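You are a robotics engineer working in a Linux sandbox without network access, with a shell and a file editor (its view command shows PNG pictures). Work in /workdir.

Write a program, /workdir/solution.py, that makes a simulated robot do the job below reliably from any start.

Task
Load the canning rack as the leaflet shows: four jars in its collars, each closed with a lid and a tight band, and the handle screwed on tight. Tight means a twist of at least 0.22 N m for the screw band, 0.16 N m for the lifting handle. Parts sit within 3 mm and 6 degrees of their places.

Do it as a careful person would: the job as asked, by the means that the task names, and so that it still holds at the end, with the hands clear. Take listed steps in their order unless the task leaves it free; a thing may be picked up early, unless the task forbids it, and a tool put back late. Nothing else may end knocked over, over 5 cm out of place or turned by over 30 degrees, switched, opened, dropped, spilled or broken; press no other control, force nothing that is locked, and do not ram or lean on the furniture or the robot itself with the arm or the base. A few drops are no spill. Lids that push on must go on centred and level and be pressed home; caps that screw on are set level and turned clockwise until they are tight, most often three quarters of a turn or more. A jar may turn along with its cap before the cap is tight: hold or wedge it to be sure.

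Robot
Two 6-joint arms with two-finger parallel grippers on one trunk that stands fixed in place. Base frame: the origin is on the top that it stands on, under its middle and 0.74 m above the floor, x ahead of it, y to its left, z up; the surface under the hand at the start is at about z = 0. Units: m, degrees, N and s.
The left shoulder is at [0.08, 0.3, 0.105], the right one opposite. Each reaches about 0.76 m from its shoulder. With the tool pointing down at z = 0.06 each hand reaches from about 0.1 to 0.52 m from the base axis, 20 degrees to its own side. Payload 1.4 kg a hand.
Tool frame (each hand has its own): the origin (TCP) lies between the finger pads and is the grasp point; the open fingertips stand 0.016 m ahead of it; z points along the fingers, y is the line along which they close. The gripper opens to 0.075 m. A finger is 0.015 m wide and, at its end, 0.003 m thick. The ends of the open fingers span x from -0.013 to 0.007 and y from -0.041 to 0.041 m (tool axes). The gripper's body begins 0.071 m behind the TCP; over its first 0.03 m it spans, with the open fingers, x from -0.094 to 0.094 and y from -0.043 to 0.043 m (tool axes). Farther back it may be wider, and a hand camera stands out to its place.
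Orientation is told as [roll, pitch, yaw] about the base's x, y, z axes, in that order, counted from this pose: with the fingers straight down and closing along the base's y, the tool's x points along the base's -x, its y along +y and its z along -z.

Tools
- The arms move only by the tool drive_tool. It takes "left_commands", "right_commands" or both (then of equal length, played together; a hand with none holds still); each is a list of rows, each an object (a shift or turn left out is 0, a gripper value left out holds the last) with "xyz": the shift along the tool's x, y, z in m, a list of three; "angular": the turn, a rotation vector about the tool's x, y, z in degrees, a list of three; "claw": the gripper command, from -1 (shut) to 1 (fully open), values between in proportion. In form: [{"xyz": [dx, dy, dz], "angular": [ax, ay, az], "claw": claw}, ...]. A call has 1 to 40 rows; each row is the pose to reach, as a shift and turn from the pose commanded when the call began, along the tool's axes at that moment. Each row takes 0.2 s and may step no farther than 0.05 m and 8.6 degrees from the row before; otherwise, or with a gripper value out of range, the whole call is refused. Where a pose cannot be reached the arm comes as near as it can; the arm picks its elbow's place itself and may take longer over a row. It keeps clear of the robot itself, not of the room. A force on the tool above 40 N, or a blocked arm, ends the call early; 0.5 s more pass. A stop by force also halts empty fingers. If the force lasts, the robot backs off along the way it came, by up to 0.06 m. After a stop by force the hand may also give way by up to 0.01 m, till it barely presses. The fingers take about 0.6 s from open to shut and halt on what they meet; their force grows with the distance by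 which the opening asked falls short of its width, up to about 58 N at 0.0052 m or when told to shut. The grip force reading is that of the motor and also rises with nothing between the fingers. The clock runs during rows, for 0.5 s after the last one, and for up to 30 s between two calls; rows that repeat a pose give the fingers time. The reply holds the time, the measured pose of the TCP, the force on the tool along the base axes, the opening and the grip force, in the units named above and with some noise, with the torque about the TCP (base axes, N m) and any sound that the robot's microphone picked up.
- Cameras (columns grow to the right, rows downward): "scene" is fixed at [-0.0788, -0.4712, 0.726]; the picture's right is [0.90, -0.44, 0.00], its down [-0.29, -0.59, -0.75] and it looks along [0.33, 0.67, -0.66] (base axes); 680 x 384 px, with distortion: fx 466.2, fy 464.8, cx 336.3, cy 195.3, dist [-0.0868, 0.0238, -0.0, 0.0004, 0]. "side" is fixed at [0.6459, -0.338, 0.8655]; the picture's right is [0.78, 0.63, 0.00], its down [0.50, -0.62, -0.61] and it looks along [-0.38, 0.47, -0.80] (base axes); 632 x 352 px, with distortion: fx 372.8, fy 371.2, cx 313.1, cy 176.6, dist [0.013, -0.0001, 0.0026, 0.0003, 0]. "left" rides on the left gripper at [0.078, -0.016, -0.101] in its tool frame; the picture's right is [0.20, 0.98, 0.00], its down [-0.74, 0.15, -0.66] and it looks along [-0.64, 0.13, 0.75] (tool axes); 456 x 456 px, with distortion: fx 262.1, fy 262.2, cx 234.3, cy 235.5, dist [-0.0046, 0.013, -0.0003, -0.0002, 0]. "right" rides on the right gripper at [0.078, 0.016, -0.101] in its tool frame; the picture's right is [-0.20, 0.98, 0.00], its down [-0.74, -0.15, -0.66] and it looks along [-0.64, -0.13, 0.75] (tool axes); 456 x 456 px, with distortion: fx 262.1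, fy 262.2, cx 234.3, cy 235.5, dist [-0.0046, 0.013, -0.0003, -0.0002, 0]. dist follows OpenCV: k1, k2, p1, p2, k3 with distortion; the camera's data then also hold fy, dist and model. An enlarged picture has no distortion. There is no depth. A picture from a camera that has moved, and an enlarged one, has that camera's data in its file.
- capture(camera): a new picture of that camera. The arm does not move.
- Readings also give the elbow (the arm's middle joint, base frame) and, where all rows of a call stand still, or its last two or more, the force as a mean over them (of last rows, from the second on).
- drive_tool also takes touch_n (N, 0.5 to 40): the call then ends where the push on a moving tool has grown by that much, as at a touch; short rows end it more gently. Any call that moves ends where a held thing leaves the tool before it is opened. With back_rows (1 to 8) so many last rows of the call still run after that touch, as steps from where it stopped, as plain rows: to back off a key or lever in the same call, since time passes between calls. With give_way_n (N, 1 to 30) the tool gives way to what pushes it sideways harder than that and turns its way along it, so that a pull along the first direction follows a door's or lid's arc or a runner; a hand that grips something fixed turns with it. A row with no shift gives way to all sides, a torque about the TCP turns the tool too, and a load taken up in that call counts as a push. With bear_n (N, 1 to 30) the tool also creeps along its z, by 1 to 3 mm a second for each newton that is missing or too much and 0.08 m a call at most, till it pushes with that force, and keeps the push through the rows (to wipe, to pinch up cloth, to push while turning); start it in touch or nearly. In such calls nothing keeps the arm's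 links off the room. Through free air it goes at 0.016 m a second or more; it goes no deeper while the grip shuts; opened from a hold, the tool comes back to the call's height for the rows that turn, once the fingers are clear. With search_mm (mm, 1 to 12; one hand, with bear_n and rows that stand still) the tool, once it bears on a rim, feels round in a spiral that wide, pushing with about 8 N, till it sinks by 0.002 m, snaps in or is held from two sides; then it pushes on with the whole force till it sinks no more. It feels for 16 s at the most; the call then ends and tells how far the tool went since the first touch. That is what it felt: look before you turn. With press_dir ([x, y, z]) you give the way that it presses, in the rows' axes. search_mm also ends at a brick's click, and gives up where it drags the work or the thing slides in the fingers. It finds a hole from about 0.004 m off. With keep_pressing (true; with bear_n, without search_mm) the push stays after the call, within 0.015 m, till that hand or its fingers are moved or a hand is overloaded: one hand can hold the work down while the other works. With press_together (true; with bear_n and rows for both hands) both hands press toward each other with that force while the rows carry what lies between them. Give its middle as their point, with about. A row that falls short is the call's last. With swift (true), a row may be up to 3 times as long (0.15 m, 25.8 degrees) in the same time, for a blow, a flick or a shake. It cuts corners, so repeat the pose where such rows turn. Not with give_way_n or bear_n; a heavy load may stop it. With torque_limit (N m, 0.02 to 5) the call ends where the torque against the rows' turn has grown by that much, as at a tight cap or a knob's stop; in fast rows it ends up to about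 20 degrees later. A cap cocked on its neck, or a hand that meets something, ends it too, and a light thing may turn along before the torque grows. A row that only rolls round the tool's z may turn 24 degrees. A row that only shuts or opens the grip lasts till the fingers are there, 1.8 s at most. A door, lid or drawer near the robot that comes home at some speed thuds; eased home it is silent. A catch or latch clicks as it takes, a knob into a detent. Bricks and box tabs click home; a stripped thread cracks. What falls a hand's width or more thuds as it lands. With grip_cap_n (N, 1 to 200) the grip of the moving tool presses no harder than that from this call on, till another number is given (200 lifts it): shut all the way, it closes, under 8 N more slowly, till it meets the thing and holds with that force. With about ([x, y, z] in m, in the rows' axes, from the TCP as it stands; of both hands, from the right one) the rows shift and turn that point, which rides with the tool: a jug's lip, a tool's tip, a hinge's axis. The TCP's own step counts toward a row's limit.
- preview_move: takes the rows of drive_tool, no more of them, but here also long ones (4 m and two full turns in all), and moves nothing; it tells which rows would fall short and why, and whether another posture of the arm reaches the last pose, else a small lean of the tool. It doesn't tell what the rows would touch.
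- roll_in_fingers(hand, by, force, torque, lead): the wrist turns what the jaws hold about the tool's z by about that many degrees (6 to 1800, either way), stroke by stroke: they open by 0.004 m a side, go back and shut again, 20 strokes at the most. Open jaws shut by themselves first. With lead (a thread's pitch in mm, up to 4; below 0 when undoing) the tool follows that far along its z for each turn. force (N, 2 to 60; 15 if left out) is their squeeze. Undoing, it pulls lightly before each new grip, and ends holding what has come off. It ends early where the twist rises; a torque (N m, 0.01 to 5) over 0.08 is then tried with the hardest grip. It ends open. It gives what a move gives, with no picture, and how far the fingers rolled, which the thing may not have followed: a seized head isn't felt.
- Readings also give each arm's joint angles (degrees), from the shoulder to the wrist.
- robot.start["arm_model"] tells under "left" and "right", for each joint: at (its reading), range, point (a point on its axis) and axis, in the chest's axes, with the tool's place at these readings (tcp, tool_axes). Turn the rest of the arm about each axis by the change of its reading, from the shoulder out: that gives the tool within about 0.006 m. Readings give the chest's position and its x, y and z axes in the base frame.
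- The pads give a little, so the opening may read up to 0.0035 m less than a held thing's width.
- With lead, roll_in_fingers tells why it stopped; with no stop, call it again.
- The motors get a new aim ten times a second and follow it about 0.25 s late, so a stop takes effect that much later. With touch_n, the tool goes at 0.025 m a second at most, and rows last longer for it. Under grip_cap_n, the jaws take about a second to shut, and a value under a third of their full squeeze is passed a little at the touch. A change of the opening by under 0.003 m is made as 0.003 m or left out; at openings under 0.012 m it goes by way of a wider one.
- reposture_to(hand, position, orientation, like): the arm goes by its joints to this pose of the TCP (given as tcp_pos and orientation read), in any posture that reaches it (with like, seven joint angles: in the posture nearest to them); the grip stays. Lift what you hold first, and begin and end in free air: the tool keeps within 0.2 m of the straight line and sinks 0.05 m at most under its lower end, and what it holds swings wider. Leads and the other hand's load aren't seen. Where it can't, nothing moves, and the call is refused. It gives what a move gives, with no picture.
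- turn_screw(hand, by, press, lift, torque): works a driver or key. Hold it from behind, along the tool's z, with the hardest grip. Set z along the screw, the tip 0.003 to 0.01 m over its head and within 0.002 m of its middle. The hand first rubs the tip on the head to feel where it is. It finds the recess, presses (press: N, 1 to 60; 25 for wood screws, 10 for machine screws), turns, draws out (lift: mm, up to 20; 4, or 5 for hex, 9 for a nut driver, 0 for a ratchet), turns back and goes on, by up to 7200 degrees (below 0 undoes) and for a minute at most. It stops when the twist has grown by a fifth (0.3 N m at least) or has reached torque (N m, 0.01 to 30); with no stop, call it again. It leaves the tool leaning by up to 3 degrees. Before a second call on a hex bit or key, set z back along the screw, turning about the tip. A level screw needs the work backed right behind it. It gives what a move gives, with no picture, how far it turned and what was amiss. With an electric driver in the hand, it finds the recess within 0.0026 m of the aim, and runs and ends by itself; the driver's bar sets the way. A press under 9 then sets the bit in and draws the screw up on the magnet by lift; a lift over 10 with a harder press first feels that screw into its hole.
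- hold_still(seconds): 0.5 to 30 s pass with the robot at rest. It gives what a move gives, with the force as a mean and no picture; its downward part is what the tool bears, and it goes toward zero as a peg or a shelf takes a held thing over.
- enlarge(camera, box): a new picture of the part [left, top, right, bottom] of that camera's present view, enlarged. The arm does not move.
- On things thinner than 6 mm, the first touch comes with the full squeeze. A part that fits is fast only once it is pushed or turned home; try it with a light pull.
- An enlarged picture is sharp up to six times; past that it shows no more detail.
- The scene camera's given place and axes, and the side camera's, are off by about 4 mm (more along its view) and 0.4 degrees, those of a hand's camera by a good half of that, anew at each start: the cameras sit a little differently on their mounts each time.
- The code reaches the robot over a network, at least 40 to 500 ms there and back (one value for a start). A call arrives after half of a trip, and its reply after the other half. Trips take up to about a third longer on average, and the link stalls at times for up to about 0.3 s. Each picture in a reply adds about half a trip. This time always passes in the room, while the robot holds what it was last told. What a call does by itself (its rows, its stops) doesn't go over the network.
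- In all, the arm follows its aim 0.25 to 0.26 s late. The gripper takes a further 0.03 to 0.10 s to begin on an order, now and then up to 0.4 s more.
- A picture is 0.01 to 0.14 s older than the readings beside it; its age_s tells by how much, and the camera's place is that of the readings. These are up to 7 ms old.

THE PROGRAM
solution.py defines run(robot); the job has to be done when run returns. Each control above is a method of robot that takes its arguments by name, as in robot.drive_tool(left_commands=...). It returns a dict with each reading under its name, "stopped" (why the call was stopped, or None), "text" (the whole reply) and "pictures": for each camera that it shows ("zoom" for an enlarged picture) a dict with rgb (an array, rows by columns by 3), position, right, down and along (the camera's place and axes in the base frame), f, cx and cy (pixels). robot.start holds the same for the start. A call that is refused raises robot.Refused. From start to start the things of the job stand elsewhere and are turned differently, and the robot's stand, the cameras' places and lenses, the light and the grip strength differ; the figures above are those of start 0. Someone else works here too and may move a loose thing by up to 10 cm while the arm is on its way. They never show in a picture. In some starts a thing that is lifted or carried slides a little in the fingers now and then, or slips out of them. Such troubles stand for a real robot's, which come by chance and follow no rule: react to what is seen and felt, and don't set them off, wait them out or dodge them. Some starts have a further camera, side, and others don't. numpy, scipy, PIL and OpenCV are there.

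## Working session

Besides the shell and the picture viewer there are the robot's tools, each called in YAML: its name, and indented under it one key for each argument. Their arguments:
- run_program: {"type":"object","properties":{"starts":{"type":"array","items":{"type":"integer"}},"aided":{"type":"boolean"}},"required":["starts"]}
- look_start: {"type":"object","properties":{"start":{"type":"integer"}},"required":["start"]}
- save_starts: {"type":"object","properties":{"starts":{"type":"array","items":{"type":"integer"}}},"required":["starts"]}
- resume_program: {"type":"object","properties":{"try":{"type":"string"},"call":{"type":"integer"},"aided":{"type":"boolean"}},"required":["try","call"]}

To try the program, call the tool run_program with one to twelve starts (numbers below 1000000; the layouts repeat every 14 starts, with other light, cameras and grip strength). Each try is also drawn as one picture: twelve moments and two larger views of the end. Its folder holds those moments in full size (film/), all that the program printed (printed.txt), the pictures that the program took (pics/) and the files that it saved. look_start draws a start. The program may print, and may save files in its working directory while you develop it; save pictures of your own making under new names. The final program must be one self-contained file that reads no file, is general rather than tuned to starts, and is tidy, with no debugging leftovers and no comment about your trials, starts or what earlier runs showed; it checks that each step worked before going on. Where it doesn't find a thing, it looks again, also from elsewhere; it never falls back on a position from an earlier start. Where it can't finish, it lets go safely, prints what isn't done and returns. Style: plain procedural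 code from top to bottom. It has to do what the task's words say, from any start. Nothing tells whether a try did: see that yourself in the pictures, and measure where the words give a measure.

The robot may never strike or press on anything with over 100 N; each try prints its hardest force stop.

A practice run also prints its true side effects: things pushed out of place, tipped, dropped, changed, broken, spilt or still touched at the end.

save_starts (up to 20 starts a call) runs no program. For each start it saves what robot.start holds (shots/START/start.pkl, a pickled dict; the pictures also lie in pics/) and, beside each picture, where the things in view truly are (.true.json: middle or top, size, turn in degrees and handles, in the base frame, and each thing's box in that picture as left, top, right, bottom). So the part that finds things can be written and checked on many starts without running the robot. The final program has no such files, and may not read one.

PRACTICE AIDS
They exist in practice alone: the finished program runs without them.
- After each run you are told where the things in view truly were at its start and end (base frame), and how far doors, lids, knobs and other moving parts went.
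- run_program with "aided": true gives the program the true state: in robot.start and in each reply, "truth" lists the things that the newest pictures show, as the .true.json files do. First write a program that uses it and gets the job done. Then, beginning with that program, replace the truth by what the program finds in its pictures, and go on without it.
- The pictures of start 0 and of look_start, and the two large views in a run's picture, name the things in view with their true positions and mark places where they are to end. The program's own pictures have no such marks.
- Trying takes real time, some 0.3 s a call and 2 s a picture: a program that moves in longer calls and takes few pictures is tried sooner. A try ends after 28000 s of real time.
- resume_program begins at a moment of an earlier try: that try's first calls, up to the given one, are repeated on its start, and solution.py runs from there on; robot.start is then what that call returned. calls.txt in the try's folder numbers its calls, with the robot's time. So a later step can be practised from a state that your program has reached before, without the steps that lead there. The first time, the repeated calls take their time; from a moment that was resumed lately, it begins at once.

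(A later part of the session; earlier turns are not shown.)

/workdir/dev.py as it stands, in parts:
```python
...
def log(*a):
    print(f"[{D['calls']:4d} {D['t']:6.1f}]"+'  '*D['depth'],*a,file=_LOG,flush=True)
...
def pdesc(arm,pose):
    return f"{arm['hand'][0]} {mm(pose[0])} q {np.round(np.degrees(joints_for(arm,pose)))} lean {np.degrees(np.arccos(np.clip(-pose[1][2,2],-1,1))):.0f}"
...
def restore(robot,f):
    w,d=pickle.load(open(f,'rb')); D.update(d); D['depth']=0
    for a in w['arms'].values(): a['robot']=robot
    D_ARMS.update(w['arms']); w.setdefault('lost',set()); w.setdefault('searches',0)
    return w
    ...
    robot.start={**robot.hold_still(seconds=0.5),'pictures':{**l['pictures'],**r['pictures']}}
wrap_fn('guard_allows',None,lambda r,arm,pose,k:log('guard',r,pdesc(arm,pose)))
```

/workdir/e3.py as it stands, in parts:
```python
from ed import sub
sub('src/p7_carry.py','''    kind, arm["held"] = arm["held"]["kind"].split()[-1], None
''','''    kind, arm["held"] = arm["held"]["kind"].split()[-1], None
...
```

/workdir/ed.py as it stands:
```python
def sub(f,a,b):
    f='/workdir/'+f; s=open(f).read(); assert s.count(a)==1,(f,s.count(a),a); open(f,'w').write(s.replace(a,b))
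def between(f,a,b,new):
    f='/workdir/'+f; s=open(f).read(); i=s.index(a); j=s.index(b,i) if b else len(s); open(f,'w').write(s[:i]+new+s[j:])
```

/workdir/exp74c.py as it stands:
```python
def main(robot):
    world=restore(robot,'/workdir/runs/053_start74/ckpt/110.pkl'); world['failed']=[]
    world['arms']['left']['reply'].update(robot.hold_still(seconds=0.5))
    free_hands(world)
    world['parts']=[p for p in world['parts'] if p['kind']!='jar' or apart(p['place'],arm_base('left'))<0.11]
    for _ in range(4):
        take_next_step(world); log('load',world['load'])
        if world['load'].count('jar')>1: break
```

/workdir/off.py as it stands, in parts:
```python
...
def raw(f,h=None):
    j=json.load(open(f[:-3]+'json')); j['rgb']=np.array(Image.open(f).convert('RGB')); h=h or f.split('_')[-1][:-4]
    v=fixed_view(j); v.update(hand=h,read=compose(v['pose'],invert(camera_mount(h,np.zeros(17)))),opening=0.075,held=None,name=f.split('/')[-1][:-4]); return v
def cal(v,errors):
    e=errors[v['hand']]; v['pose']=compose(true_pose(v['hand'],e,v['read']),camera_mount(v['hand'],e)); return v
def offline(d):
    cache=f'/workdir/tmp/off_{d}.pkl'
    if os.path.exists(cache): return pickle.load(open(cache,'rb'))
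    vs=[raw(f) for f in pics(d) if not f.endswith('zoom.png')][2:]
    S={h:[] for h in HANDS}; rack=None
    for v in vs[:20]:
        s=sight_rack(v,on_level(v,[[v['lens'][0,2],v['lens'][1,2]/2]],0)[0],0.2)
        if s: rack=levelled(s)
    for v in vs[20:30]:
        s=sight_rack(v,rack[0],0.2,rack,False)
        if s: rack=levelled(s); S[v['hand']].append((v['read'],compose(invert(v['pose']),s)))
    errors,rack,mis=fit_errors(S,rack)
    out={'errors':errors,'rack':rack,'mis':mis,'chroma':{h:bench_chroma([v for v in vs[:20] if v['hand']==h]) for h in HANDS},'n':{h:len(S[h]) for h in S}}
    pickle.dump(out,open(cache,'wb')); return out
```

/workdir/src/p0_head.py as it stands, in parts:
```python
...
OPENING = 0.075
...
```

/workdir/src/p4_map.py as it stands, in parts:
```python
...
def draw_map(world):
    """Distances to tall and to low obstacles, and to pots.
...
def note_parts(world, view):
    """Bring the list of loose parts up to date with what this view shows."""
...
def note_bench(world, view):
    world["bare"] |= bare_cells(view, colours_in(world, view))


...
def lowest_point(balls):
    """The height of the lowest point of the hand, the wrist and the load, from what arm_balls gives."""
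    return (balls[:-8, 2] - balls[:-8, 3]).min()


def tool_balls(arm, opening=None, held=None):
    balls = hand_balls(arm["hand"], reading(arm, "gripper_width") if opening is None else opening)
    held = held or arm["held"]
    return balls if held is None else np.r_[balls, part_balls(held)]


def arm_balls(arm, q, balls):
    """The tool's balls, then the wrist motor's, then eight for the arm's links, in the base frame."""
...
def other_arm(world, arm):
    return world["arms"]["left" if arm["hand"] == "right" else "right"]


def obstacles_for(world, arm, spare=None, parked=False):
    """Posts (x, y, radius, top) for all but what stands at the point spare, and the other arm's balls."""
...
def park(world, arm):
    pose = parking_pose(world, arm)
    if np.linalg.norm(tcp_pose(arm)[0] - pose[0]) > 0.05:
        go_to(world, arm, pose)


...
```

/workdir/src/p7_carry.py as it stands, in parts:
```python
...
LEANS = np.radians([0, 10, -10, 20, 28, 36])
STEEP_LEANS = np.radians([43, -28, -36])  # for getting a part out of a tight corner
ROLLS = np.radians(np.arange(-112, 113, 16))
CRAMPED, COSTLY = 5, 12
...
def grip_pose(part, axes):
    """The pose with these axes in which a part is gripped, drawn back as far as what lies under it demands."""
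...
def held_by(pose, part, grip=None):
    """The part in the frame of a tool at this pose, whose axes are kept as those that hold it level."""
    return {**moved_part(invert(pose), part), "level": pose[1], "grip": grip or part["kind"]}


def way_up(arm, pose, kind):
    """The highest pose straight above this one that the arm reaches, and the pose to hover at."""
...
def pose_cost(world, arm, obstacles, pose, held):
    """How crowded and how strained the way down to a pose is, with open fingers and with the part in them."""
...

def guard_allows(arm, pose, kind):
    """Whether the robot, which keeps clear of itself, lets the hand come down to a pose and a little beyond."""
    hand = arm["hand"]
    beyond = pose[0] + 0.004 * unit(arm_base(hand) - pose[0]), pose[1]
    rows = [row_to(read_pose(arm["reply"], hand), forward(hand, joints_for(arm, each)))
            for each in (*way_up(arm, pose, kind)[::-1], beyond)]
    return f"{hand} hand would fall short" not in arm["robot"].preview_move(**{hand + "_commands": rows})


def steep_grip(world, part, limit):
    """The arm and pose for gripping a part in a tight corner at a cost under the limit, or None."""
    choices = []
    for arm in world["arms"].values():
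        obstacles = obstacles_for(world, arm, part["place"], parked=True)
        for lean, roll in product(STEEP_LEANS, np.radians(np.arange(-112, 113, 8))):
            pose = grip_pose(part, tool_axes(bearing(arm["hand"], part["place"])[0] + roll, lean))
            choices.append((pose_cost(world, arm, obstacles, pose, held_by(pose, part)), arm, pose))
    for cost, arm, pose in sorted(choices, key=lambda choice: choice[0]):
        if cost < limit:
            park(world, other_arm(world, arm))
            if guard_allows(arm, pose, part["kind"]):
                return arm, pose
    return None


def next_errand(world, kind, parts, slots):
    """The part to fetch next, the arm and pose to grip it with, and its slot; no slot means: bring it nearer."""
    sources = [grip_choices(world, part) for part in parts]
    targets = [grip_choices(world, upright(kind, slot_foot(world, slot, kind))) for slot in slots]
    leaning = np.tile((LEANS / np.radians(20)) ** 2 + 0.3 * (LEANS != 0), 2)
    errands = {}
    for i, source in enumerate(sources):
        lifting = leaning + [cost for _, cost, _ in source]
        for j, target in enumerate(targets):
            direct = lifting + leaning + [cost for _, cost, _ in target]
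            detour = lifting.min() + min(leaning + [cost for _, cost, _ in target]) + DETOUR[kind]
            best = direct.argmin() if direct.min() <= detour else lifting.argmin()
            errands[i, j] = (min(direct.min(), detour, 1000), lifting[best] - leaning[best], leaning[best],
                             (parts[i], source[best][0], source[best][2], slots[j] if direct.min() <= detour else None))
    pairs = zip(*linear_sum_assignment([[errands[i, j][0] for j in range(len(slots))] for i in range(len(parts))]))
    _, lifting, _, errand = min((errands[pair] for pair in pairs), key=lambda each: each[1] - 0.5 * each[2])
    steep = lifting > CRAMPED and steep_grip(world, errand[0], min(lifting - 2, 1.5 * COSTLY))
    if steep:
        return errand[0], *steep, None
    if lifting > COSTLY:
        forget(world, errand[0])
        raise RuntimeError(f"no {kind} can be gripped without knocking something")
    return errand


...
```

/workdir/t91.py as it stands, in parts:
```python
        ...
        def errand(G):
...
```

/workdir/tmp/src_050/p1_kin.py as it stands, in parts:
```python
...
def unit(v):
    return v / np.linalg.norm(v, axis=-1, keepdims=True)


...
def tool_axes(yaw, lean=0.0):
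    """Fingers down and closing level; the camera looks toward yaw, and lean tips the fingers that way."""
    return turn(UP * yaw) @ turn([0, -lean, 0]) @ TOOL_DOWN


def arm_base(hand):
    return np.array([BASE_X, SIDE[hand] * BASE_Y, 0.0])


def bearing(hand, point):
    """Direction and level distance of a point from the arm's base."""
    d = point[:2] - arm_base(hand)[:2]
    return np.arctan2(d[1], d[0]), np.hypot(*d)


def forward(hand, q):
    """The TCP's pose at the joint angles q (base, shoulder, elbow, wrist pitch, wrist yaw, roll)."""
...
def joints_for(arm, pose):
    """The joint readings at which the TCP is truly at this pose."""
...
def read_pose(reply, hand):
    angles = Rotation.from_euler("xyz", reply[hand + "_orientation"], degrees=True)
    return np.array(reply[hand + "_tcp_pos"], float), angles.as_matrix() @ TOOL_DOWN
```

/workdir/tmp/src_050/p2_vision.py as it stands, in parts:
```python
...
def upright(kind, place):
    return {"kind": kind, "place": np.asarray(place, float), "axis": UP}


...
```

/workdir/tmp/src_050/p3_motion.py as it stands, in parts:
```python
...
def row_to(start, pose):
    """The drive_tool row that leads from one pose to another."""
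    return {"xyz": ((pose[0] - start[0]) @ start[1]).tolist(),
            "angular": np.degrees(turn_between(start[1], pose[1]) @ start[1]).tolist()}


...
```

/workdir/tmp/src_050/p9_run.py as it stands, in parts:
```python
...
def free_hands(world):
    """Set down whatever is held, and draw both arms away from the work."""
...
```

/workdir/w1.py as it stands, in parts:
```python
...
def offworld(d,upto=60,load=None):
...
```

View /workdir/tmp/f73.png

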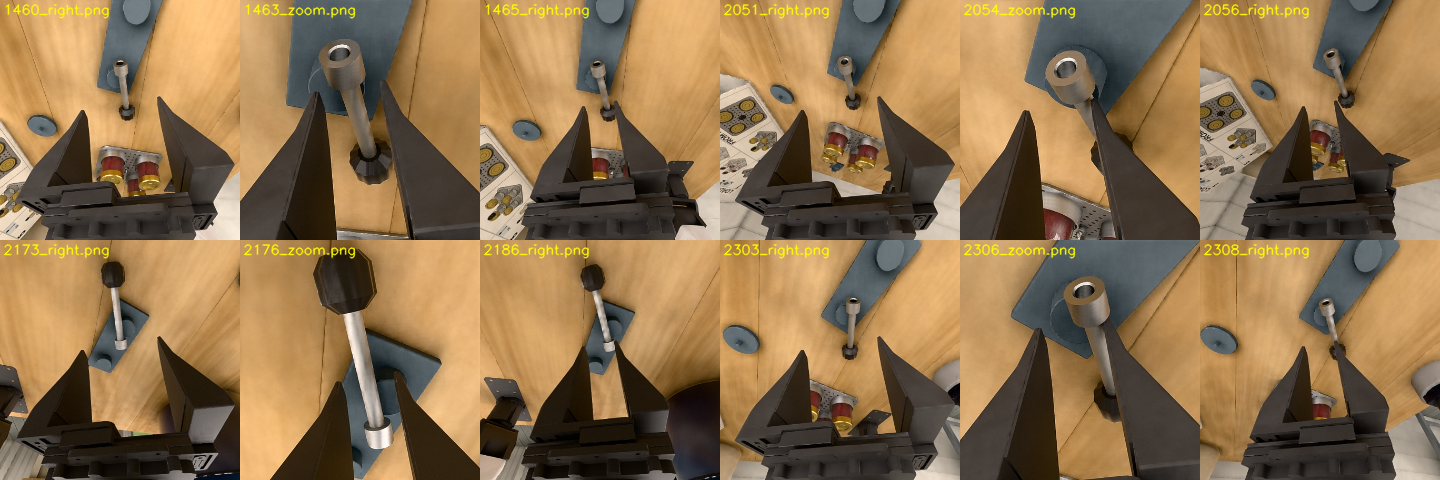

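```bash
cd /workdir && cat > exp74b.py <<'E'
def main(robot):
    world=restore(robot,'/workdir/runs/053_start74/ckpt/110.pkl'); arm=world['arms']['left']; world['failed']=[]
    arm['reply'].update(robot.hold_still(seconds=0.5)); free_hands(world)
    for place in ([0.135,0.3305,0],[0.131,0.335,0]):
      jar=upright('jar',np.array(place)); obs=obstacles_for(world,arm,jar['place'],parked=True); log(place)
      for lean in (-28,-36,-44,-52):
        line=[]
        for roll in (-24,-16,-8,0,8,16,24,32):
            pose=grip_pose(jar,tool_axes(bearing('left',jar['place'])[0]+np.radians(roll),np.radians(lean)))
            c=pose_cost(world,arm,obs,pose,held_by(pose,jar))
            if not np.isfinite(c): line.append(f'{roll}: inf'); continue
            beyond = pose[0] + 0.004 * unit(arm_base('left') - pose[0]), pose[1]
            rows=[row_to(read_pose(arm['reply'],'left'),forward('left',joints_for(arm,e))) for e in (*way_up(arm,pose,'jar')[::-1],pose,beyond)]
            t=robot.preview_move(left_commands=rows)['text']
            line.append(f"{roll}: {c:.0f} {'OK' if 'every row' in t else t.split('short: ')[1].split(' (')[0].replace('row ','r').replace(', ','')}")
        log(lean,' | '.join(line))
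E
./mk.sh exp74b.py; grep -n "def fit_part" -A34 src/p2_vision.py;  grep -n "def fit_resting" -A50 src/p2_vision.py; grep -n "def best_fits" -A18 src/p2_vision.py
```

```text
274:def fit_part(view, part, shifts=np.eye(3)[:2], depth=False, swings=(), pivot=0.0, doubt=0.004):
275-    """The part fitted to the view from a guess that is off by doubt at most, with its score.
276-
277-    It may move along shifts, with depth also toward the camera, and swing about the point pivot up its axis.
278-    """
279-    kind, axis = part["kind"], part["axis"]
280-    sight = part["place"] + axis * RIMS[kind][0][0] - view["pose"][0]
281-    pixel = np.linalg.norm(sight) / view["lens"][0, 0]
282-    step = max(1.5 * pixel, doubt / 4)
283-    shifts = np.array([step * shift for shift in shifts] + [0.012 * sight] * depth).reshape(-1, 3)
284-    swings = np.reshape(swings, (-1, 3)) * step / 0.05
285-
286-    def placed(values):
287-        turned = unit(axis + values[..., len(shifts):] @ swings)
288-        return part["place"] + values[..., :len(shifts)] @ shifts + (axis - turned) * pivot, turned
289-
290-    values, score = climb(lambda values, slack: outline_score(view, kind, *placed(values), slack),
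291-                          len(shifts) + len(swings), step / pixel, max(1.0, 0.0003 / pixel))
292-    return {**part, **dict(zip(("place", "axis"), placed(values))), "score": score}
293-
294-
295-def fit_resting(view, part, depth=False):
296-    """fit_part for a part that stands or lies on something level."""
297-    if part["axis"][2] > 0.5:
298-        return fit_part(view, part, depth=depth)
299-    return fit_part(view, part, swings=np.cross(UP, part["axis"]), pivot=LENGTH[part["kind"]] / 2)
300-
301-
302-def fit_closely(view, part):
303-    """fit_resting for a part close by, which may prove to be the other way up or, if flat, on another level."""
304-    kind, eye = part["kind"], view["pose"][0]
305-    fits = [fit_resting(view, {**part, "kind": each}, depth) for each in (kind, TURNED.get(kind)) if each
306-            for depth in (False, True)[:1 + kind.endswith(("lid", "band"))]]
307-    if kind == "lid":
308-        sight = fits[1]["place"] - eye
295:def fit_resting(view, part, depth=False):
296-    """fit_part for a part that stands or lies on something level."""
297-    if part["axis"][2] > 0.5:
298-        return fit_part(view, part, depth=depth)
299-    return fit_part(view, part, swings=np.cross(UP, part["axis"]), pivot=LENGTH[part["kind"]] / 2)
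300-
301-
302-def fit_closely(view, part):
303-    """fit_resting for a part close by, which may prove to be the other way up or, if flat, on another level."""
304-    kind, eye = part["kind"], view["pose"][0]
305-    fits = [fit_resting(view, {**part, "kind": each}, depth) for each in (kind, TURNED.get(kind)) if each
306-            for depth in (False, True)[:1 + kind.endswith(("lid", "band"))]]
307-    if kind == "lid":
308-        sight = fits[1]["place"] - eye
309-        fits.append(fit_resting(view, {**part, "place": eye - sight * eye[2] / sight[2]}))
310-    if kind in LENGTH:
311-        aside = 0.005 * np.cross(UP, part["axis"])
312-        fits += [fit_resting(view, {**part, "place": part["place"] + side * aside}) for side in (-1, 1)]
313-    return max(fits, key=lambda fit: fit["score"] * (1 if fit["kind"] in SEAT else 0.85))
314-
315-
316-def fit_held(view, part, closing):
317-    """fit_part for a round part that may have slid between the fingers or, if flat, tipped about their line."""
318-    level, height, flat = unit(np.cross(closing, UP)), GRIPS[part["kind"]]["height"], part["kind"] != "jar"
319-    most = 0.4 * flat
320-    ahead, down, tip = np.mgrid[-0.008:0.009:0.002, -0.004:0.021:0.002, -most:most + 0.01:0.08].reshape(3, -1, 1)
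321-    axes = unit(part["axis"] + tip * level)
322-    places = part["place"] + ahead * level - down * UP + (part["axis"] - axes) * height
323-    moved = (np.abs(ahead) + np.abs(down) + 0.04 * np.abs(tip))[:, 0]
324-    scores = outline_score(view, part["kind"], places, axes, 5) - moved
325-    guesses = [{**part, "place": places[k], "axis": axes[k]} for k in np.argsort(-scores)[:2]]
326-    slid = max((fit_part(view, guess, depth=True, swings=[level] * flat, pivot=height) for guess in guesses),
327-               key=lambda fit: fit["score"])
328-    plain = fit_part(view, part, depth=True)
329-    return slid if slid["score"] > plain["score"] + (0.12 if flat else 0.04) else plain
330-
331-
332-def fit_knob(view, handle, shifts, doubt=0.01):
333-    """The handle, seen from its top, shifted to where the view has its knob."""
334-    return {**fit_part(view, {**handle, "kind": "knob"}, shifts, doubt=doubt), "kind": "handle"}
335-
336-
337-def fit_socket(view, handle, swings):
338-    """The handle, seen from its top, swung about its knob to where the view has its socket."""
339-    length = HANDLE_LENGTH - KNOB_MIDDLE
340-    axes = unit(handle["axis"] + np.mgrid[-0.024:0.024:0.0005, -0.005:0.005:0.0005].reshape(2, -1).T @ swings / length)
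341-    places = handle["place"] + (handle["axis"] - axes) * length
342-    best = outline_score(view, "socket", places, axes, 1.5).argmax()
343-    guess = {**handle, "kind": "socket", "place": places[best], "axis": axes[best]}
344-    return {**fit_part(view, guess, [], False, swings / 4, length, 0), "kind": "handle"}
345-
404:def best_fits(view, kind, places, axes):
405-    """Fits from the best of these guesses that lie apart from each other."""
406-    found = []
407-    scores = outline_score(view, kind, places, axes, 1.6) if len(places) else np.zeros(0)
408-    while len(scores) and scores.max() > 0.225 and len(found) < 8:
409-        best = scores.argmax()
410-        found.append(fit_resting(view, {"kind": kind, "place": places[best], "axis": axes[best]}))
411-        scores[np.linalg.norm(places - places[best], axis=1) < LENGTH.get(kind, 0.015) + 0.02] = 0
412-    return [part for part in found if part["score"] > LEAST_SCORE[kind]]
413-
414-
415-def find_round_parts(view, colours, kinds):
416-    found = []
417-    for kind, z in [(kind, 0) for kind in kinds] + [("lid", PEDESTAL_TOP)] * ("lid" in kinds):
418-        top = UP * RIMS[kind][0][0]
419-        places = level_places(view, z + top[2], 2) - top
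420-        places = places[has_colour(view, colours, kind, places)]
421-        if z:  # a pedestal's foot shows beside the lid
422-            places = places[share(view, colours["wood"], places - UP * z, circle(0.038, 24)) < 0.85]
```

resume_program:
  try: "053_start74"
  call: 233

```text
start 74: the program ran to its end; ended at 486 s after 66 calls; force stops 0; side effects: none; picture: runs/056_start74/film.png
truly, at the start (base frame, m): canning rack middle [0.328, 0.231, 0.012], turned -4.0 degrees; currant jelly jar middle [0.124, 0.168, 0.032], turned 58.0 degrees; sealing lid middle [0.3, 0.453, 0.026], turned -98.0 degrees; currant jelly jar middle [0.183, 0.374, 0.032], turned 57.0 degrees; sealing lid middle [0.288, 0.37, 0.026], turned -98.0 degrees; currant jelly jar middle [0.083, -0.061, 0.032], turned 176.0 degrees; sealing lid middle [0.273, -0.08, 0.026], turned -115.0 degrees; currant jelly jar middle [0.398, -0.165, 0.032], turned 87.0 degrees; sealing lid middle [0.238, -0.157, 0.026], turned -115.0 degrees; lifting handle middle [0.146, -0.182, 0.012], turned 178.0 degrees; screw band middle [0.07, 0.466, 0.007], turned -37.0 degrees; screw band middle [0.421, 0.467, 0.007], turned 97.0 degrees; screw band middle [0.207, 0.044, 0.007], turned -105.0 degrees; screw band middle [0.55, -0.085, 0.007], turned 163.0 degrees; lid stand middle [0.294, 0.412, 0.012], turned -98.0 degrees; enamel canning pot middle [0.585, -0.3, 0.083], turned -90.0 degrees
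truly, at the end (base frame, m): canning rack middle [0.328, 0.231, 0.012], turned -4.0 degrees; currant jelly jar middle [0.124, 0.168, 0.032], turned 58.0 degrees; sealing lid middle [0.3, 0.453, 0.026], turned -98.0 degrees; currant jelly jar middle [0.147, 0.33, 0.032], turned 61.0 degrees; sealing lid middle [0.288, 0.37, 0.026], turned -98.0 degrees; currant jelly jar middle [0.37, 0.183, 0.036], turned 83.0 degrees; sealing lid middle [0.273, -0.08, 0.026], turned -115.0 degrees; currant jelly jar middle [0.398, -0.165, 0.032], turned 87.0 degrees; sealing lid middle [0.238, -0.157, 0.026], turned -115.0 degrees; lifting handle middle [0.146, -0.182, 0.012], turned 178.0 degrees; screw band middle [0.07, 0.466, 0.007], turned -37.0 degrees; screw band middle [0.421, 0.467, 0.007], turned 97.0 degrees; screw band middle [0.207, 0.044, 0.007], turned -105.0 degrees; screw band middle [0.55, -0.085, 0.007], turned 163.0 degrees; lid stand middle [0.294, 0.412, 0.012], turned -98.0 degrees; lid stand middle [0.256, -0.119, 0.012], turned -115.0 degrees
```

```bash
cd /workdir; cut -c1-200 runs/056_start74/log.txt | head -60
```

```text
[ 112  465.2] [0.135, 0.3305, 0]
[ 120  465.2] -28 -24: 43 r34 | -16: 41 r34 | -8: 37 r34 | 0: 32 r34 | 8: 27 r34 | 16: 21 r34 | 24: 16 OK | 32: 16 r34
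[ 128  465.2] -36 -24: 30 r34 | -16: 28 r34 | -8: 25 r34 | 0: 20 r34 | 8: 17 OK | 16: 17 OK | 24: 14 r34 | 32: 16 r134
[ 136  465.2] -44 -24: 31 r1 | -16: 31 r4 | -8: 26 OK | 0: 16 OK | 8: 17 OK | 16: 15 OK | 24: 18 r1234 | 32: 13 r1234
[ 144  465.2] -52 -24: 35 r12 | -16: 25 OK | -8: 19 OK | 0: 15 OK | 8: 23 OK | 16: 20 r34 | 24: 16 r1234 | 32: 12 r1234
[ 144  465.2] [0.131, 0.335, 0]
[ 152  465.2] -28 -24: 45 r34 | -16: 43 r34 | -8: 39 r34 | 0: 34 r34 | 8: 29 r34 | 16: 23 r34 | 24: 18 r34 | 32: 18 r34
[ 160  465.2] -36 -24: 32 r34 | -16: 30 r34 | -8: 25 r34 | 0: 22 r34 | 8: 20 r34 | 16: 17 r34 | 24: 13 r34 | 32: 17 r134
[ 168  465.2] -44 -24: 32 r1234 | -16: 27 r34 | -8: 20 OK | 0: 19 OK | 8: 16 r34 | 16: 18 r34 | 24: 16 r1234 | 32: 16 r1234
[ 176  465.2] -52 -24: 26 r12 | -16: 19 OK | -8: 18 OK | 0: 19 r34 | 8: 21 r34 | 16: 16 r234 | 24: 15 r1234 | 32: 16 r1234
[ 176  465.2] END
```

```bash
cd /workdir && python - <<'E'
from ed import *
f='src/p7_carry.py'
sub(f,'[43, -28, -36])','[43, -28, -36, -44])')
between(f,'def steep_grip(','def next_errand(','''def steep_grip(world, part, limit):
    """The arm and pose for gripping a part in a tight corner at a cost under the limit, or None."""
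    choices = []
    for arm in world["arms"].values():
        obstacles, balls = obstacles_for(world, arm, part["place"], parked=True), tool_balls(arm, OPENING)
        direction, distance = bearing(arm["hand"], part["place"])
        most = min(limit, COSTLY * (1 + (distance < 0.12)))  # so near, it is the arm itself that crowds the hand
        for lean, roll in product(STEEP_LEANS, np.radians(np.arange(-112, 113, 8))):
            pose = grip_pose(part, tool_axes(direction + roll, lean))
            cost = pose_cost(world, arm, obstacles, pose, held_by(pose, part))
            if cost < most and lowest_point(arm_balls(arm, joints_for(arm, pose), balls)) > -0.003:
                choices.append((cost, arm, pose))
    for _, arm, pose in sorted(choices, key=lambda choice: choice[0]):
        park(world, other_arm(world, arm))
        if guard_allows(arm, pose, part["kind"]):
            return arm, pose
    return None


''')
sub(f,'steep_grip(world, errand[0], min(lifting - 2, 1.5 * COSTLY))','steep_grip(world, errand[0], lifting - 2)')
E
./mk.sh exp74c.py
```

```text
(no output)
```

resume_program:
  try: "053_start74"
  call: 233
  aided: true

```text
start 74: the program ran to its end; ended at 473 s after 17 calls; force stops 0; side effects: none; picture: runs/057_start74/film.png
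truly, at the start (base frame, m): canning rack middle [0.328, 0.231, 0.012], turned -4.0 degrees; currant jelly jar middle [0.124, 0.168, 0.032], turned 58.0 degrees; sealing lid middle [0.3, 0.453, 0.026], turned -98.0 degrees; currant jelly jar middle [0.183, 0.374, 0.032], turned 57.0 degrees; sealing lid middle [0.288, 0.37, 0.026], turned -98.0 degrees; currant jelly jar middle [0.083, -0.061, 0.032], turned 176.0 degrees; sealing lid middle [0.273, -0.08, 0.026], turned -115.0 degrees; currant jelly jar middle [0.398, -0.165, 0.032], turned 87.0 degrees; sealing lid middle [0.238, -0.157, 0.026], turned -115.0 degrees; lifting handle middle [0.146, -0.182, 0.012], turned 178.0 degrees; screw band middle [0.07, 0.466, 0.007], turned -37.0 degrees; screw band middle [0.421, 0.467, 0.007], turned 97.0 degrees; screw band middle [0.207, 0.044, 0.007], turned -105.0 degrees; screw band middle [0.55, -0.085, 0.007], turned 163.0 degrees; lid stand middle [0.294, 0.412, 0.012], turned -98.0 degrees; enamel canning pot middle [0.585, -0.3, 0.083], turned -90.0 degrees
truly, at the end (base frame, m): canning rack middle [0.328, 0.231, 0.012], turned -4.0 degrees; currant jelly jar middle [0.124, 0.168, 0.032], turned 58.0 degrees; sealing lid middle [0.3, 0.453, 0.026], turned -98.0 degrees; currant jelly jar middle [0.147, 0.33, 0.032], turned 61.0 degrees; sealing lid middle [0.288, 0.37, 0.026], turned -98.0 degrees; currant jelly jar middle [0.37, 0.183, 0.036], turned 83.0 degrees; sealing lid middle [0.273, -0.08, 0.026], turned -115.0 degrees; currant jelly jar middle [0.398, -0.165, 0.032], turned 87.0 degrees; sealing lid middle [0.238, -0.157, 0.026], turned -115.0 degrees; lifting handle middle [0.146, -0.182, 0.012], turned 178.0 degrees; screw band middle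 [0.07, 0.466, 0.007], turned -37.0 degrees; screw band middle [0.421, 0.467, 0.007], turned 97.0 degrees; screw band middle [0.207, 0.044, 0.007], turned -105.0 degrees; screw band middle [0.55, -0.085, 0.007], turned 163.0 degrees; lid stand middle [0.294, 0.412, 0.012], turned -98.0 degrees; lid stand middle [0.256, -0.119, 0.012], turned -115.0 degrees
EXC RuntimeError('no jar can be gripped without knocking something')
```

```bash
cd /workdir; grep -v "^  File\|^    " runs/057_start74/log.txt | cut -c1-200 | head -60; grep -n capture runs/050_start73/calls.txt | head -30 | cut -d: -f2 | tr '\n' ';'
```

```text
[ 112  465.1] CKPT 112 ['collar', 'collar', 'collar', 'jar']
[ 113  465.1]   guard False l [132.2 337.   44. ] q [ 42.   7. 134.  71.   4.  -8.] lean 36
[ 114  465.1]   guard False l [132.6 337.4  43.6] q [ 43.  15. 131.  74.   5.  -7.] lean 44
[ 115  465.1]   guard False l [133.2 336.7  43.6] q [ 32.  16. 131.  74.   1.  -3.] lean 44
[ 116  465.1]   guard False l [132.2 337.7  43.6] q [ 48.  15. 132.  73.   6.  -9.] lean 44
[ 117  465.1]   guard False l [132.9 337.   43.6] q [ 37.  16. 131.  74.   3.  -5.] lean 44
[ 118  465.1]   guard False l [132.5 336.7  44. ] q [ 37.   7. 134.  72.   2.  -5.] lean 36
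[ 119  465.1]   guard False l [131.9 336.5  44.4] q [ 41.  -2. 137.  69.   3.  -9.] lean 28
[ 120  465.1]   guard False l [131.9 337.2  44. ] q [ 47.   6. 135.  71.   6. -10.] lean 36
[ 121  465.1]   guard False l [133.5 336.2  43.6] q [ 26.  16. 130.  74.  -1.  -1.] lean 44
[ 122  465.1]   guard False l [131.6 336.7  44.4] q [ 46.  -3. 138.  69.   5. -12.] lean 28
[ 123  465.1]   guard False l [132.8 336.4  44. ] q [ 32.   8. 133.  72.   1.  -3.] lean 36
[ 124  465.1]   guard False l [133.7 335.8  43.6] q [ 21.  16. 131.  74.  -3.   1.] lean 44
[ 125  465.1]   guard False l [131.8 337.9  43.6] q [ 53.  14. 133.  73.   8. -10.] lean 44
[ 126  465.1]   guard False l [133. 336.  44.] q [ 26.   8. 133.  72.  -1.  -1.] lean 36
[ 127  465.1]   guard False l [132.1 336.3  44.4] q [ 36.  -1. 137.  70.   2.  -6.] lean 28
[ 127  465.1] 
RuntimeError: no jar can be gripped without knocking something

[ 127  465.1] Traceback (most recent call last):
RuntimeError: no jar can be gripped without knocking something

[ 127  465.1] END
3 5.1 s capture;5 7.8 s capture;7 10.1 s capture;9 12.5 s capture;11 15.0 s capture;13 17.5 s capture;15 19.8 s capture;17 22.1 s capture;19 24.4 s capture;21 26.8 s capture;24 31.0 s capture;26 33.7 s capture;28 35.9 s capture;30 38.4 s capture;32 40.9 s capture;34 43.5 s capture;37 51.4 s capture;40 55.9 s capture;43 60.7 s capture;46 65.5 s capture;49 70.2 s capture;53 80.3 s capture;56 85.0 s capture;59 90.1 s capture;62 94.8 s capture;65 99.5 s capture;68 127.1 s capture;70 130.8 s capture;72 134.3 s capture;91 177.0 s capture;
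```

```bash
cd /workdir && python - <<'E'
from ed import *
f='src/p7_carry.py'
sub(f,'[43, -28, -36, -44])','[43, -28, -36, -43, -49])')
sub(f,'''def guard_allows(arm, pose, kind):
    """Whether the robot, which keeps clear of itself, lets the hand come down to a pose and a little beyond."""''',
'''def guard_allows(arm, pose, kind, spare):
    """Whether the robot, which keeps clear of itself, lets the hand come down to a pose with that much to spare."""''')
sub(f,'pose[0] + 0.004 * unit(arm_base','pose[0] + spare * unit(arm_base')
sub(f,'''    for _, arm, pose in sorted(choices, key=lambda choice: choice[0]):''','''    for spare, (_, arm, pose) in product((0.004, 0.001, -0.002), sorted(choices, key=lambda choice: choice[0])):''')
sub(f,'guard_allows(arm, pose, part["kind"]):','guard_allows(arm, pose, part["kind"], spare):')
sub('dev.py',"lambda r,arm,pose,k:log('guard',r,pdesc(arm,pose))","lambda r,arm,pose,k,s:r and log('guard',r,s,pdesc(arm,pose))")
sub('off.py','''    for v in vs[:20]:
        s=sight''','''    caps=[int(l.split()[0]) for l in open(f'/workdir/runs/{d}/calls.txt') if 'capture' in l]
    n=next(i for i in range(len(caps)) if caps[i+1]-caps[i]==3 and caps[i+2]-caps[i+1]==3)+1
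    for v in vs[:n]:
        s=sight''')
sub('off.py','vs[20:30]','vs[n:n+10]'); sub('off.py','for v in vs[:20] if','for v in vs[:n] if')
E
rm -f tmp/off_050*; ./mk.sh exp74c.py
cat > w6.py <<'E'
from w1 import *
w,fs,o=offworld('050_start66',31); print(o['mis'],o['n'],o['rack'][0])
w['load']=['lid']*3+['jar']; w['lost']={'lid'}; w['parts']=[p for p in w['parts'] if p['kind'] in('band','handle')]
nums=[int(f.split('/')[-1].split('_')[0]) for f in fs]
for f,n in zip(fs,nums):
    if 90<n<=351:
        v=cal(raw(f),o['errors']); note_bench(w,v)
        if n>=337: note_parts(w,v)
draw_map(w)
for p in w['parts']: print(p['kind'],p['place'],p['merit'])
pickle.dump(w,open('tmp/w66c.pkl','wb'))
o=offline('050_start73'); print(o['mis'],o['n'],o['rack'][0])
E
nohup python w6.py > tmp/o66.txt 2>&1 &
```

```text
(no output)
```

resume_program:
  try: "053_start74"
  call: 233
  aided: true

```text
start 74: the program ran to its end; ended at 679 s after 112 calls; force stops 0; side effects: none; picture: runs/058_start74/film.png
truly, at the start (base frame, m): canning rack middle [0.328, 0.231, 0.012], turned -4.0 degrees; currant jelly jar middle [0.124, 0.168, 0.032], turned 58.0 degrees; sealing lid middle [0.3, 0.453, 0.026], turned -98.0 degrees; currant jelly jar middle [0.183, 0.374, 0.032], turned 57.0 degrees; sealing lid middle [0.288, 0.37, 0.026], turned -98.0 degrees; currant jelly jar middle [0.083, -0.061, 0.032], turned 176.0 degrees; sealing lid middle [0.273, -0.08, 0.026], turned -115.0 degrees; currant jelly jar middle [0.398, -0.165, 0.032], turned 87.0 degrees; sealing lid middle [0.238, -0.157, 0.026], turned -115.0 degrees; lifting handle middle [0.146, -0.182, 0.012], turned 178.0 degrees; screw band middle [0.07, 0.466, 0.007], turned -37.0 degrees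; screw band middle [0.421, 0.467, 0.007], turned 97.0 degrees; screw band middle [0.207, 0.044, 0.007], turned -105.0 degrees; screw band middle [0.55, -0.085, 0.007], turned 163.0 degrees; lid stand middle [0.294, 0.412, 0.012], turned -98.0 degrees; enamel canning pot middle [0.585, -0.3, 0.083], turned -90.0 degrees
truly, at the end (base frame, m): canning rack middle [0.328, 0.231, 0.012], turned -4.0 degrees; currant jelly jar middle [0.124, 0.168, 0.032], turned 58.0 degrees; sealing lid middle [0.301, 0.453, 0.026], turned -98.0 degrees; currant jelly jar middle [0.284, 0.28, 0.036], turned 36.0 degrees; sealing lid middle [0.294, 0.371, 0.026], turned -97.0 degrees; currant jelly jar middle [0.37, 0.183, 0.036], turned 83.0 degrees; sealing lid middle [0.273, -0.08, 0.026], turned -115.0 degrees; currant jelly jar middle [0.398, -0.165, 0.032], turned 87.0 degrees; sealing lid middle [0.238, -0.157, 0.026], turned -115.0 degrees; lifting handle middle [0.146, -0.182, 0.012], turned 178.0 degrees; screw band middle [0.07, 0.466, 0.007], turned -37.0 degrees; screw band middle [0.421, 0.467, 0.007], turned 97.0 degrees; screw band middle [0.207, 0.044, 0.007], turned -105.0 degrees; screw band middle [0.55, -0.085, 0.007], turned 163.0 degrees; lid stand middle [0.295, 0.412, 0.012], turned -98.0 degrees; lid stand middle [0.256, -0.119, 0.012], turned -115.0 degrees
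```

```bash
cd /workdir; grep -v "^  File\|^    " runs/058_start74/log.txt | cut -c1-200 | head -60; cat tmp/o66.txt
```

```text
[ 112  465.1] CKPT 112 ['collar', 'collar', 'collar', 'jar']
[ 126  465.1]   guard True 0.004 l [133.9 335.9  43.3] q [ 21.  21. 129.  76.  -3.   1.] lean 49
[ 126  465.1] errand jar [130.4 334.7   0. ] l [133.9 335.9  43.3] q [ 21.  21. 129.  76.  -3.   1.] lean 49 slot None cpu 3.7
[ 131  481.9]   fit jar@[132.7 333.4   0. ] sc 0.35 err [-2.4  2.9  0. ] tilt 0 yaw 61.0 moved [ 2.2 -2.5  0. ]
[ 131  481.9]   fit upturned jar@[131.5 332.8   0. ] sc 0.44 err [-3.6  2.3  0. ] tilt 0 yaw 61.0 moved [ 1.  -3.1  0. ]
[ 138  495.1] pick_up True l [189.9 349.7 133. ] q [ 18. -11. 115.  83.  -4.  -3.] lean 10 F [0.5, 0.3, -2.7] M [-0.03, 0.0, 0.0] w 0.0556 g 21.9
[ 138  495.1]   meeting ('l [387.3 -51.3 245.5] q [-34.   3. 126. -49.  49.  39.] lean 94', 'r [375.8 -70.7 255.7] q [ 24.  -4.  93.  39. -24.  10.] lean 55') cpu 1.0
[ 138  495.1]     carry [[-124.0, 115.0], [-102.0, 124.0], [73.0, -270.0], [87.0, -278.0]]
[ 142  507.6]   fit jar@[398.5 -34.4 221.6] sc 0.24 ax [-0.447, -0.68, 0.581] err [3.1 1.3 2.2] tilt 125 yaw 81.0 moved [ 1.8  3.6 -0.6]
[ 150  521.0] hand_over True r [373.1 -68.5 244.4] q [ 24.  -3.  94.  39. -25.   9.] lean 53 F [-0.9, 0.4, -0.4] M [0.06, -0.02, 0.02] w 0.0554 g 21.2
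[ 150  521.0] CKPT 150 ['collar', 'collar', 'collar', 'jar']
[ 150  521.0] set_aside
[ 151  528.4]     carry [[89.0, -296.0], [-142.0, -279.0]]
[ 153  533.3]   lower to r [144.1 -42.9  45. ] q [ 71.  13. 108.  58.   0.  -3.] lean 0
[ 157  539.7]   left 4.9 r [144.2 -43.2  49.9] q [ 70.  12. 108.  59.  -0.  -3.] lean 0 F [0.5, 2.5, 3.2] M [-0.04, -0.02, 0.02] w 0.0554 g 20.9
[ 160  542.9] load ['collar', 'collar', 'collar', 'jar']
[ 160  542.9] CKPT 160 ['collar', 'collar', 'collar', 'jar']
[ 160  542.9] errand jar [147.3 -41.8   0. ] l [147.3 -41.8  45. ] q [-76.  29.  85.  62.   0.  -1.] lean 0 slot 1 cpu 2.6
[ 166  562.5]   fit jar@[144.9 -46.    0. ] sc 0.27 err [  32.8 -214.5    0. ] tilt 0 yaw 58.0 moved [ 1.9 -1.1  0. ]
[ 166  562.5]   fit upturned jar@[144.4 -44.7   0. ] sc 0.56 err [  32.3 -213.2    0. ] tilt 0 yaw 58.0 moved [1.4 0.2 0. ]
[ 170  571.4] pick_up True l [144.7 -45.4 134.2] q [-77.  29.  64.  82.   0.  -2.] lean 0 F [-0.9, 4.9, -4.4] M [-0.06, -0.02, 0.02] w 0.0549 g 20.9
[ 170  571.4]   meeting ('l [304.5 -44.2 259.3] q [-37. -10. 131. -25.  62.  98.] lean 85', 'r [300.1 -69.5 254. ] q [ 16. -23. 145. -44. -62.   9.] lean 95') cpu 0.8
[ 170  571.4]     carry [[-153.0, -303.0], [-150.0, -312.0], [5.0, -277.0]]
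[ 174  585.0]   fit jar@[309.2 -21.5 248.7] sc 0.51 ax [-0.167, -0.98, -0.107] err [ 1.7  1.6 -0.8] tilt 96 yaw -9.0 moved [ 0.7  3.5 -2.3]
[ 182  598.2] hand_over True r [301.8 -65.3 239.4] q [ 17. -20. 147. -52. -62.  11.] lean 96 F [-0.5, 0.5, -0.5] M [0.04, -0.11, -0.02] w 0.0554 g 20.6
[ 182  598.2] CKPT 182 ['collar', 'collar', 'collar', 'jar']
[ 182  598.2] set_aside
[ 183  606.2]     carry [[17.0, -295.0], [-140.0, -270.0], [-142.0, -279.0]]
[ 185  612.4]   lower to r [144.1 -42.9  45. ] q [ 71.  13. 108.  58.   0.  -3.] lean 0
[ 192  622.6]   left 2.2 r [143.5 -43.2  47.2] q [ 71.  12. 108.  58.   0.  -3.] lean 0 F [0.9, 2.3, 2.6] M [-0.05, 0.03, 0.02] w 0.0551 g 26.5
[ 195  626.0] load ['collar', 'collar', 'collar', 'jar']
[ 195  626.0] CKPT 195 ['collar', 'collar', 'collar', 'jar']
[ 195  626.0] errand jar [145.3 -42.1   0. ] l [145.3 -42.1  45. ] q [-76.  29.  85.  62.   0.  -1.] lean 0 slot 1 cpu 2.6
[ 201  645.0]   fit jar@[146.8 -42.8   0. ] sc 0.63 err [ 1.7 -1.4  0. ] tilt 0 yaw -34.0 moved [ 1.7 -0.7  0. ]
[ 201  645.0]   fit upturned jar@[147.5 -43.8   0. ] sc 0.33 err [ 2.4 -2.3  0. ] tilt 0 yaw -34.0 moved [ 2.4 -1.6  0. ]
[ 208  657.6] pick_up True l [147.1 -43.3 136.4] q [-76.  29.  64.  83.   0.  -1.] lean 0 F [-0.6, 4.1, -4.1] M [-0.01, -0.02, 0.03] w 0.0554 g 20.9
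[ 208  657.6]     carry [[-150.0, -301.0], [-20.0, 108.0]]
[ 210  662.2]   track_rack [313.7 232.7   0. ] [-2.4  1.2]
[ 211  662.2]   fit collar@[271.6 281.8   0. ] sc 0.62 moved [0.6 0.5 0. ]
[ 212  665.2]   held [ 0.  0. 45.]
[ 213  665.2]     fit jar@[276.8 278.3  86.8] sc 0.31 err [ 1.7  0.9 -4.2] tilt 1 yaw 37.0 moved [ 0.8  0.7 -1.4]
[ 213  665.2]     fit jar@[275.5 277.7  89.6] sc 0.37 err [ 0.4  0.3 -1.4] tilt 1 yaw 37.0 moved [-0.5  0.1 -0.6]
[ 213  665.2]     fit jar@[276.8 278.3  86.8] sc 0.31 err [ 1.7  0.9 -4.2] tilt 1 yaw 37.0 moved [ 0.8  0.7 -1.4]
[ 213  665.2]   held [ 0.5  0.1 43.6]
[ 214  667.4]   lower to l [272.1 281.7  47.6] q [ -5.  -1. 123.  55.  -0.  -1.] lean 0
[ 219  675.3]   left -1.2 l [273.  280.7  46.4] q [ -5.  -1. 123.  54.  -0.  -1.] lean 0 F [2.8, -0.7, 2.3] M [0.06, 0.12, -0.05] w 0.0554 g 21.5
[ 222  678.5]     fit jar@[272.1 281.7   4. ] sc 0.53 err [-0.   1.2  0. ] tilt 0 yaw 36.0 moved [-0.5 -0.1  0. ]
[ 222  678.5]   sits True
[ 222  678.5] put_in_slot True
[ 222  678.5] load ['collar', 'jar', 'collar', 'jar']
[ 222  678.5] END
0.746303680030514 {'left': 5, 'right': 5} [ 0.25  -0.207  0.   ]
band [ 0.438 -0.308  0.   ] 0.8252864925896011
band [ 0.081 -0.12   0.   ] 0.7863300199704709
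band [ 0.139 -0.554  0.   ] 0.7733639233875512
band [ 0.525 -0.588  0.   ] 0.5835647736210778
handle [ 0.236 -0.739  0.009] 0.4685418705772675
upturned lid [ 0.516 -0.175  0.   ] 0.4378046852832163
0.7610104431680792 {'left': 5, 'right': 5} [0.251 0.247 0.   ]
```

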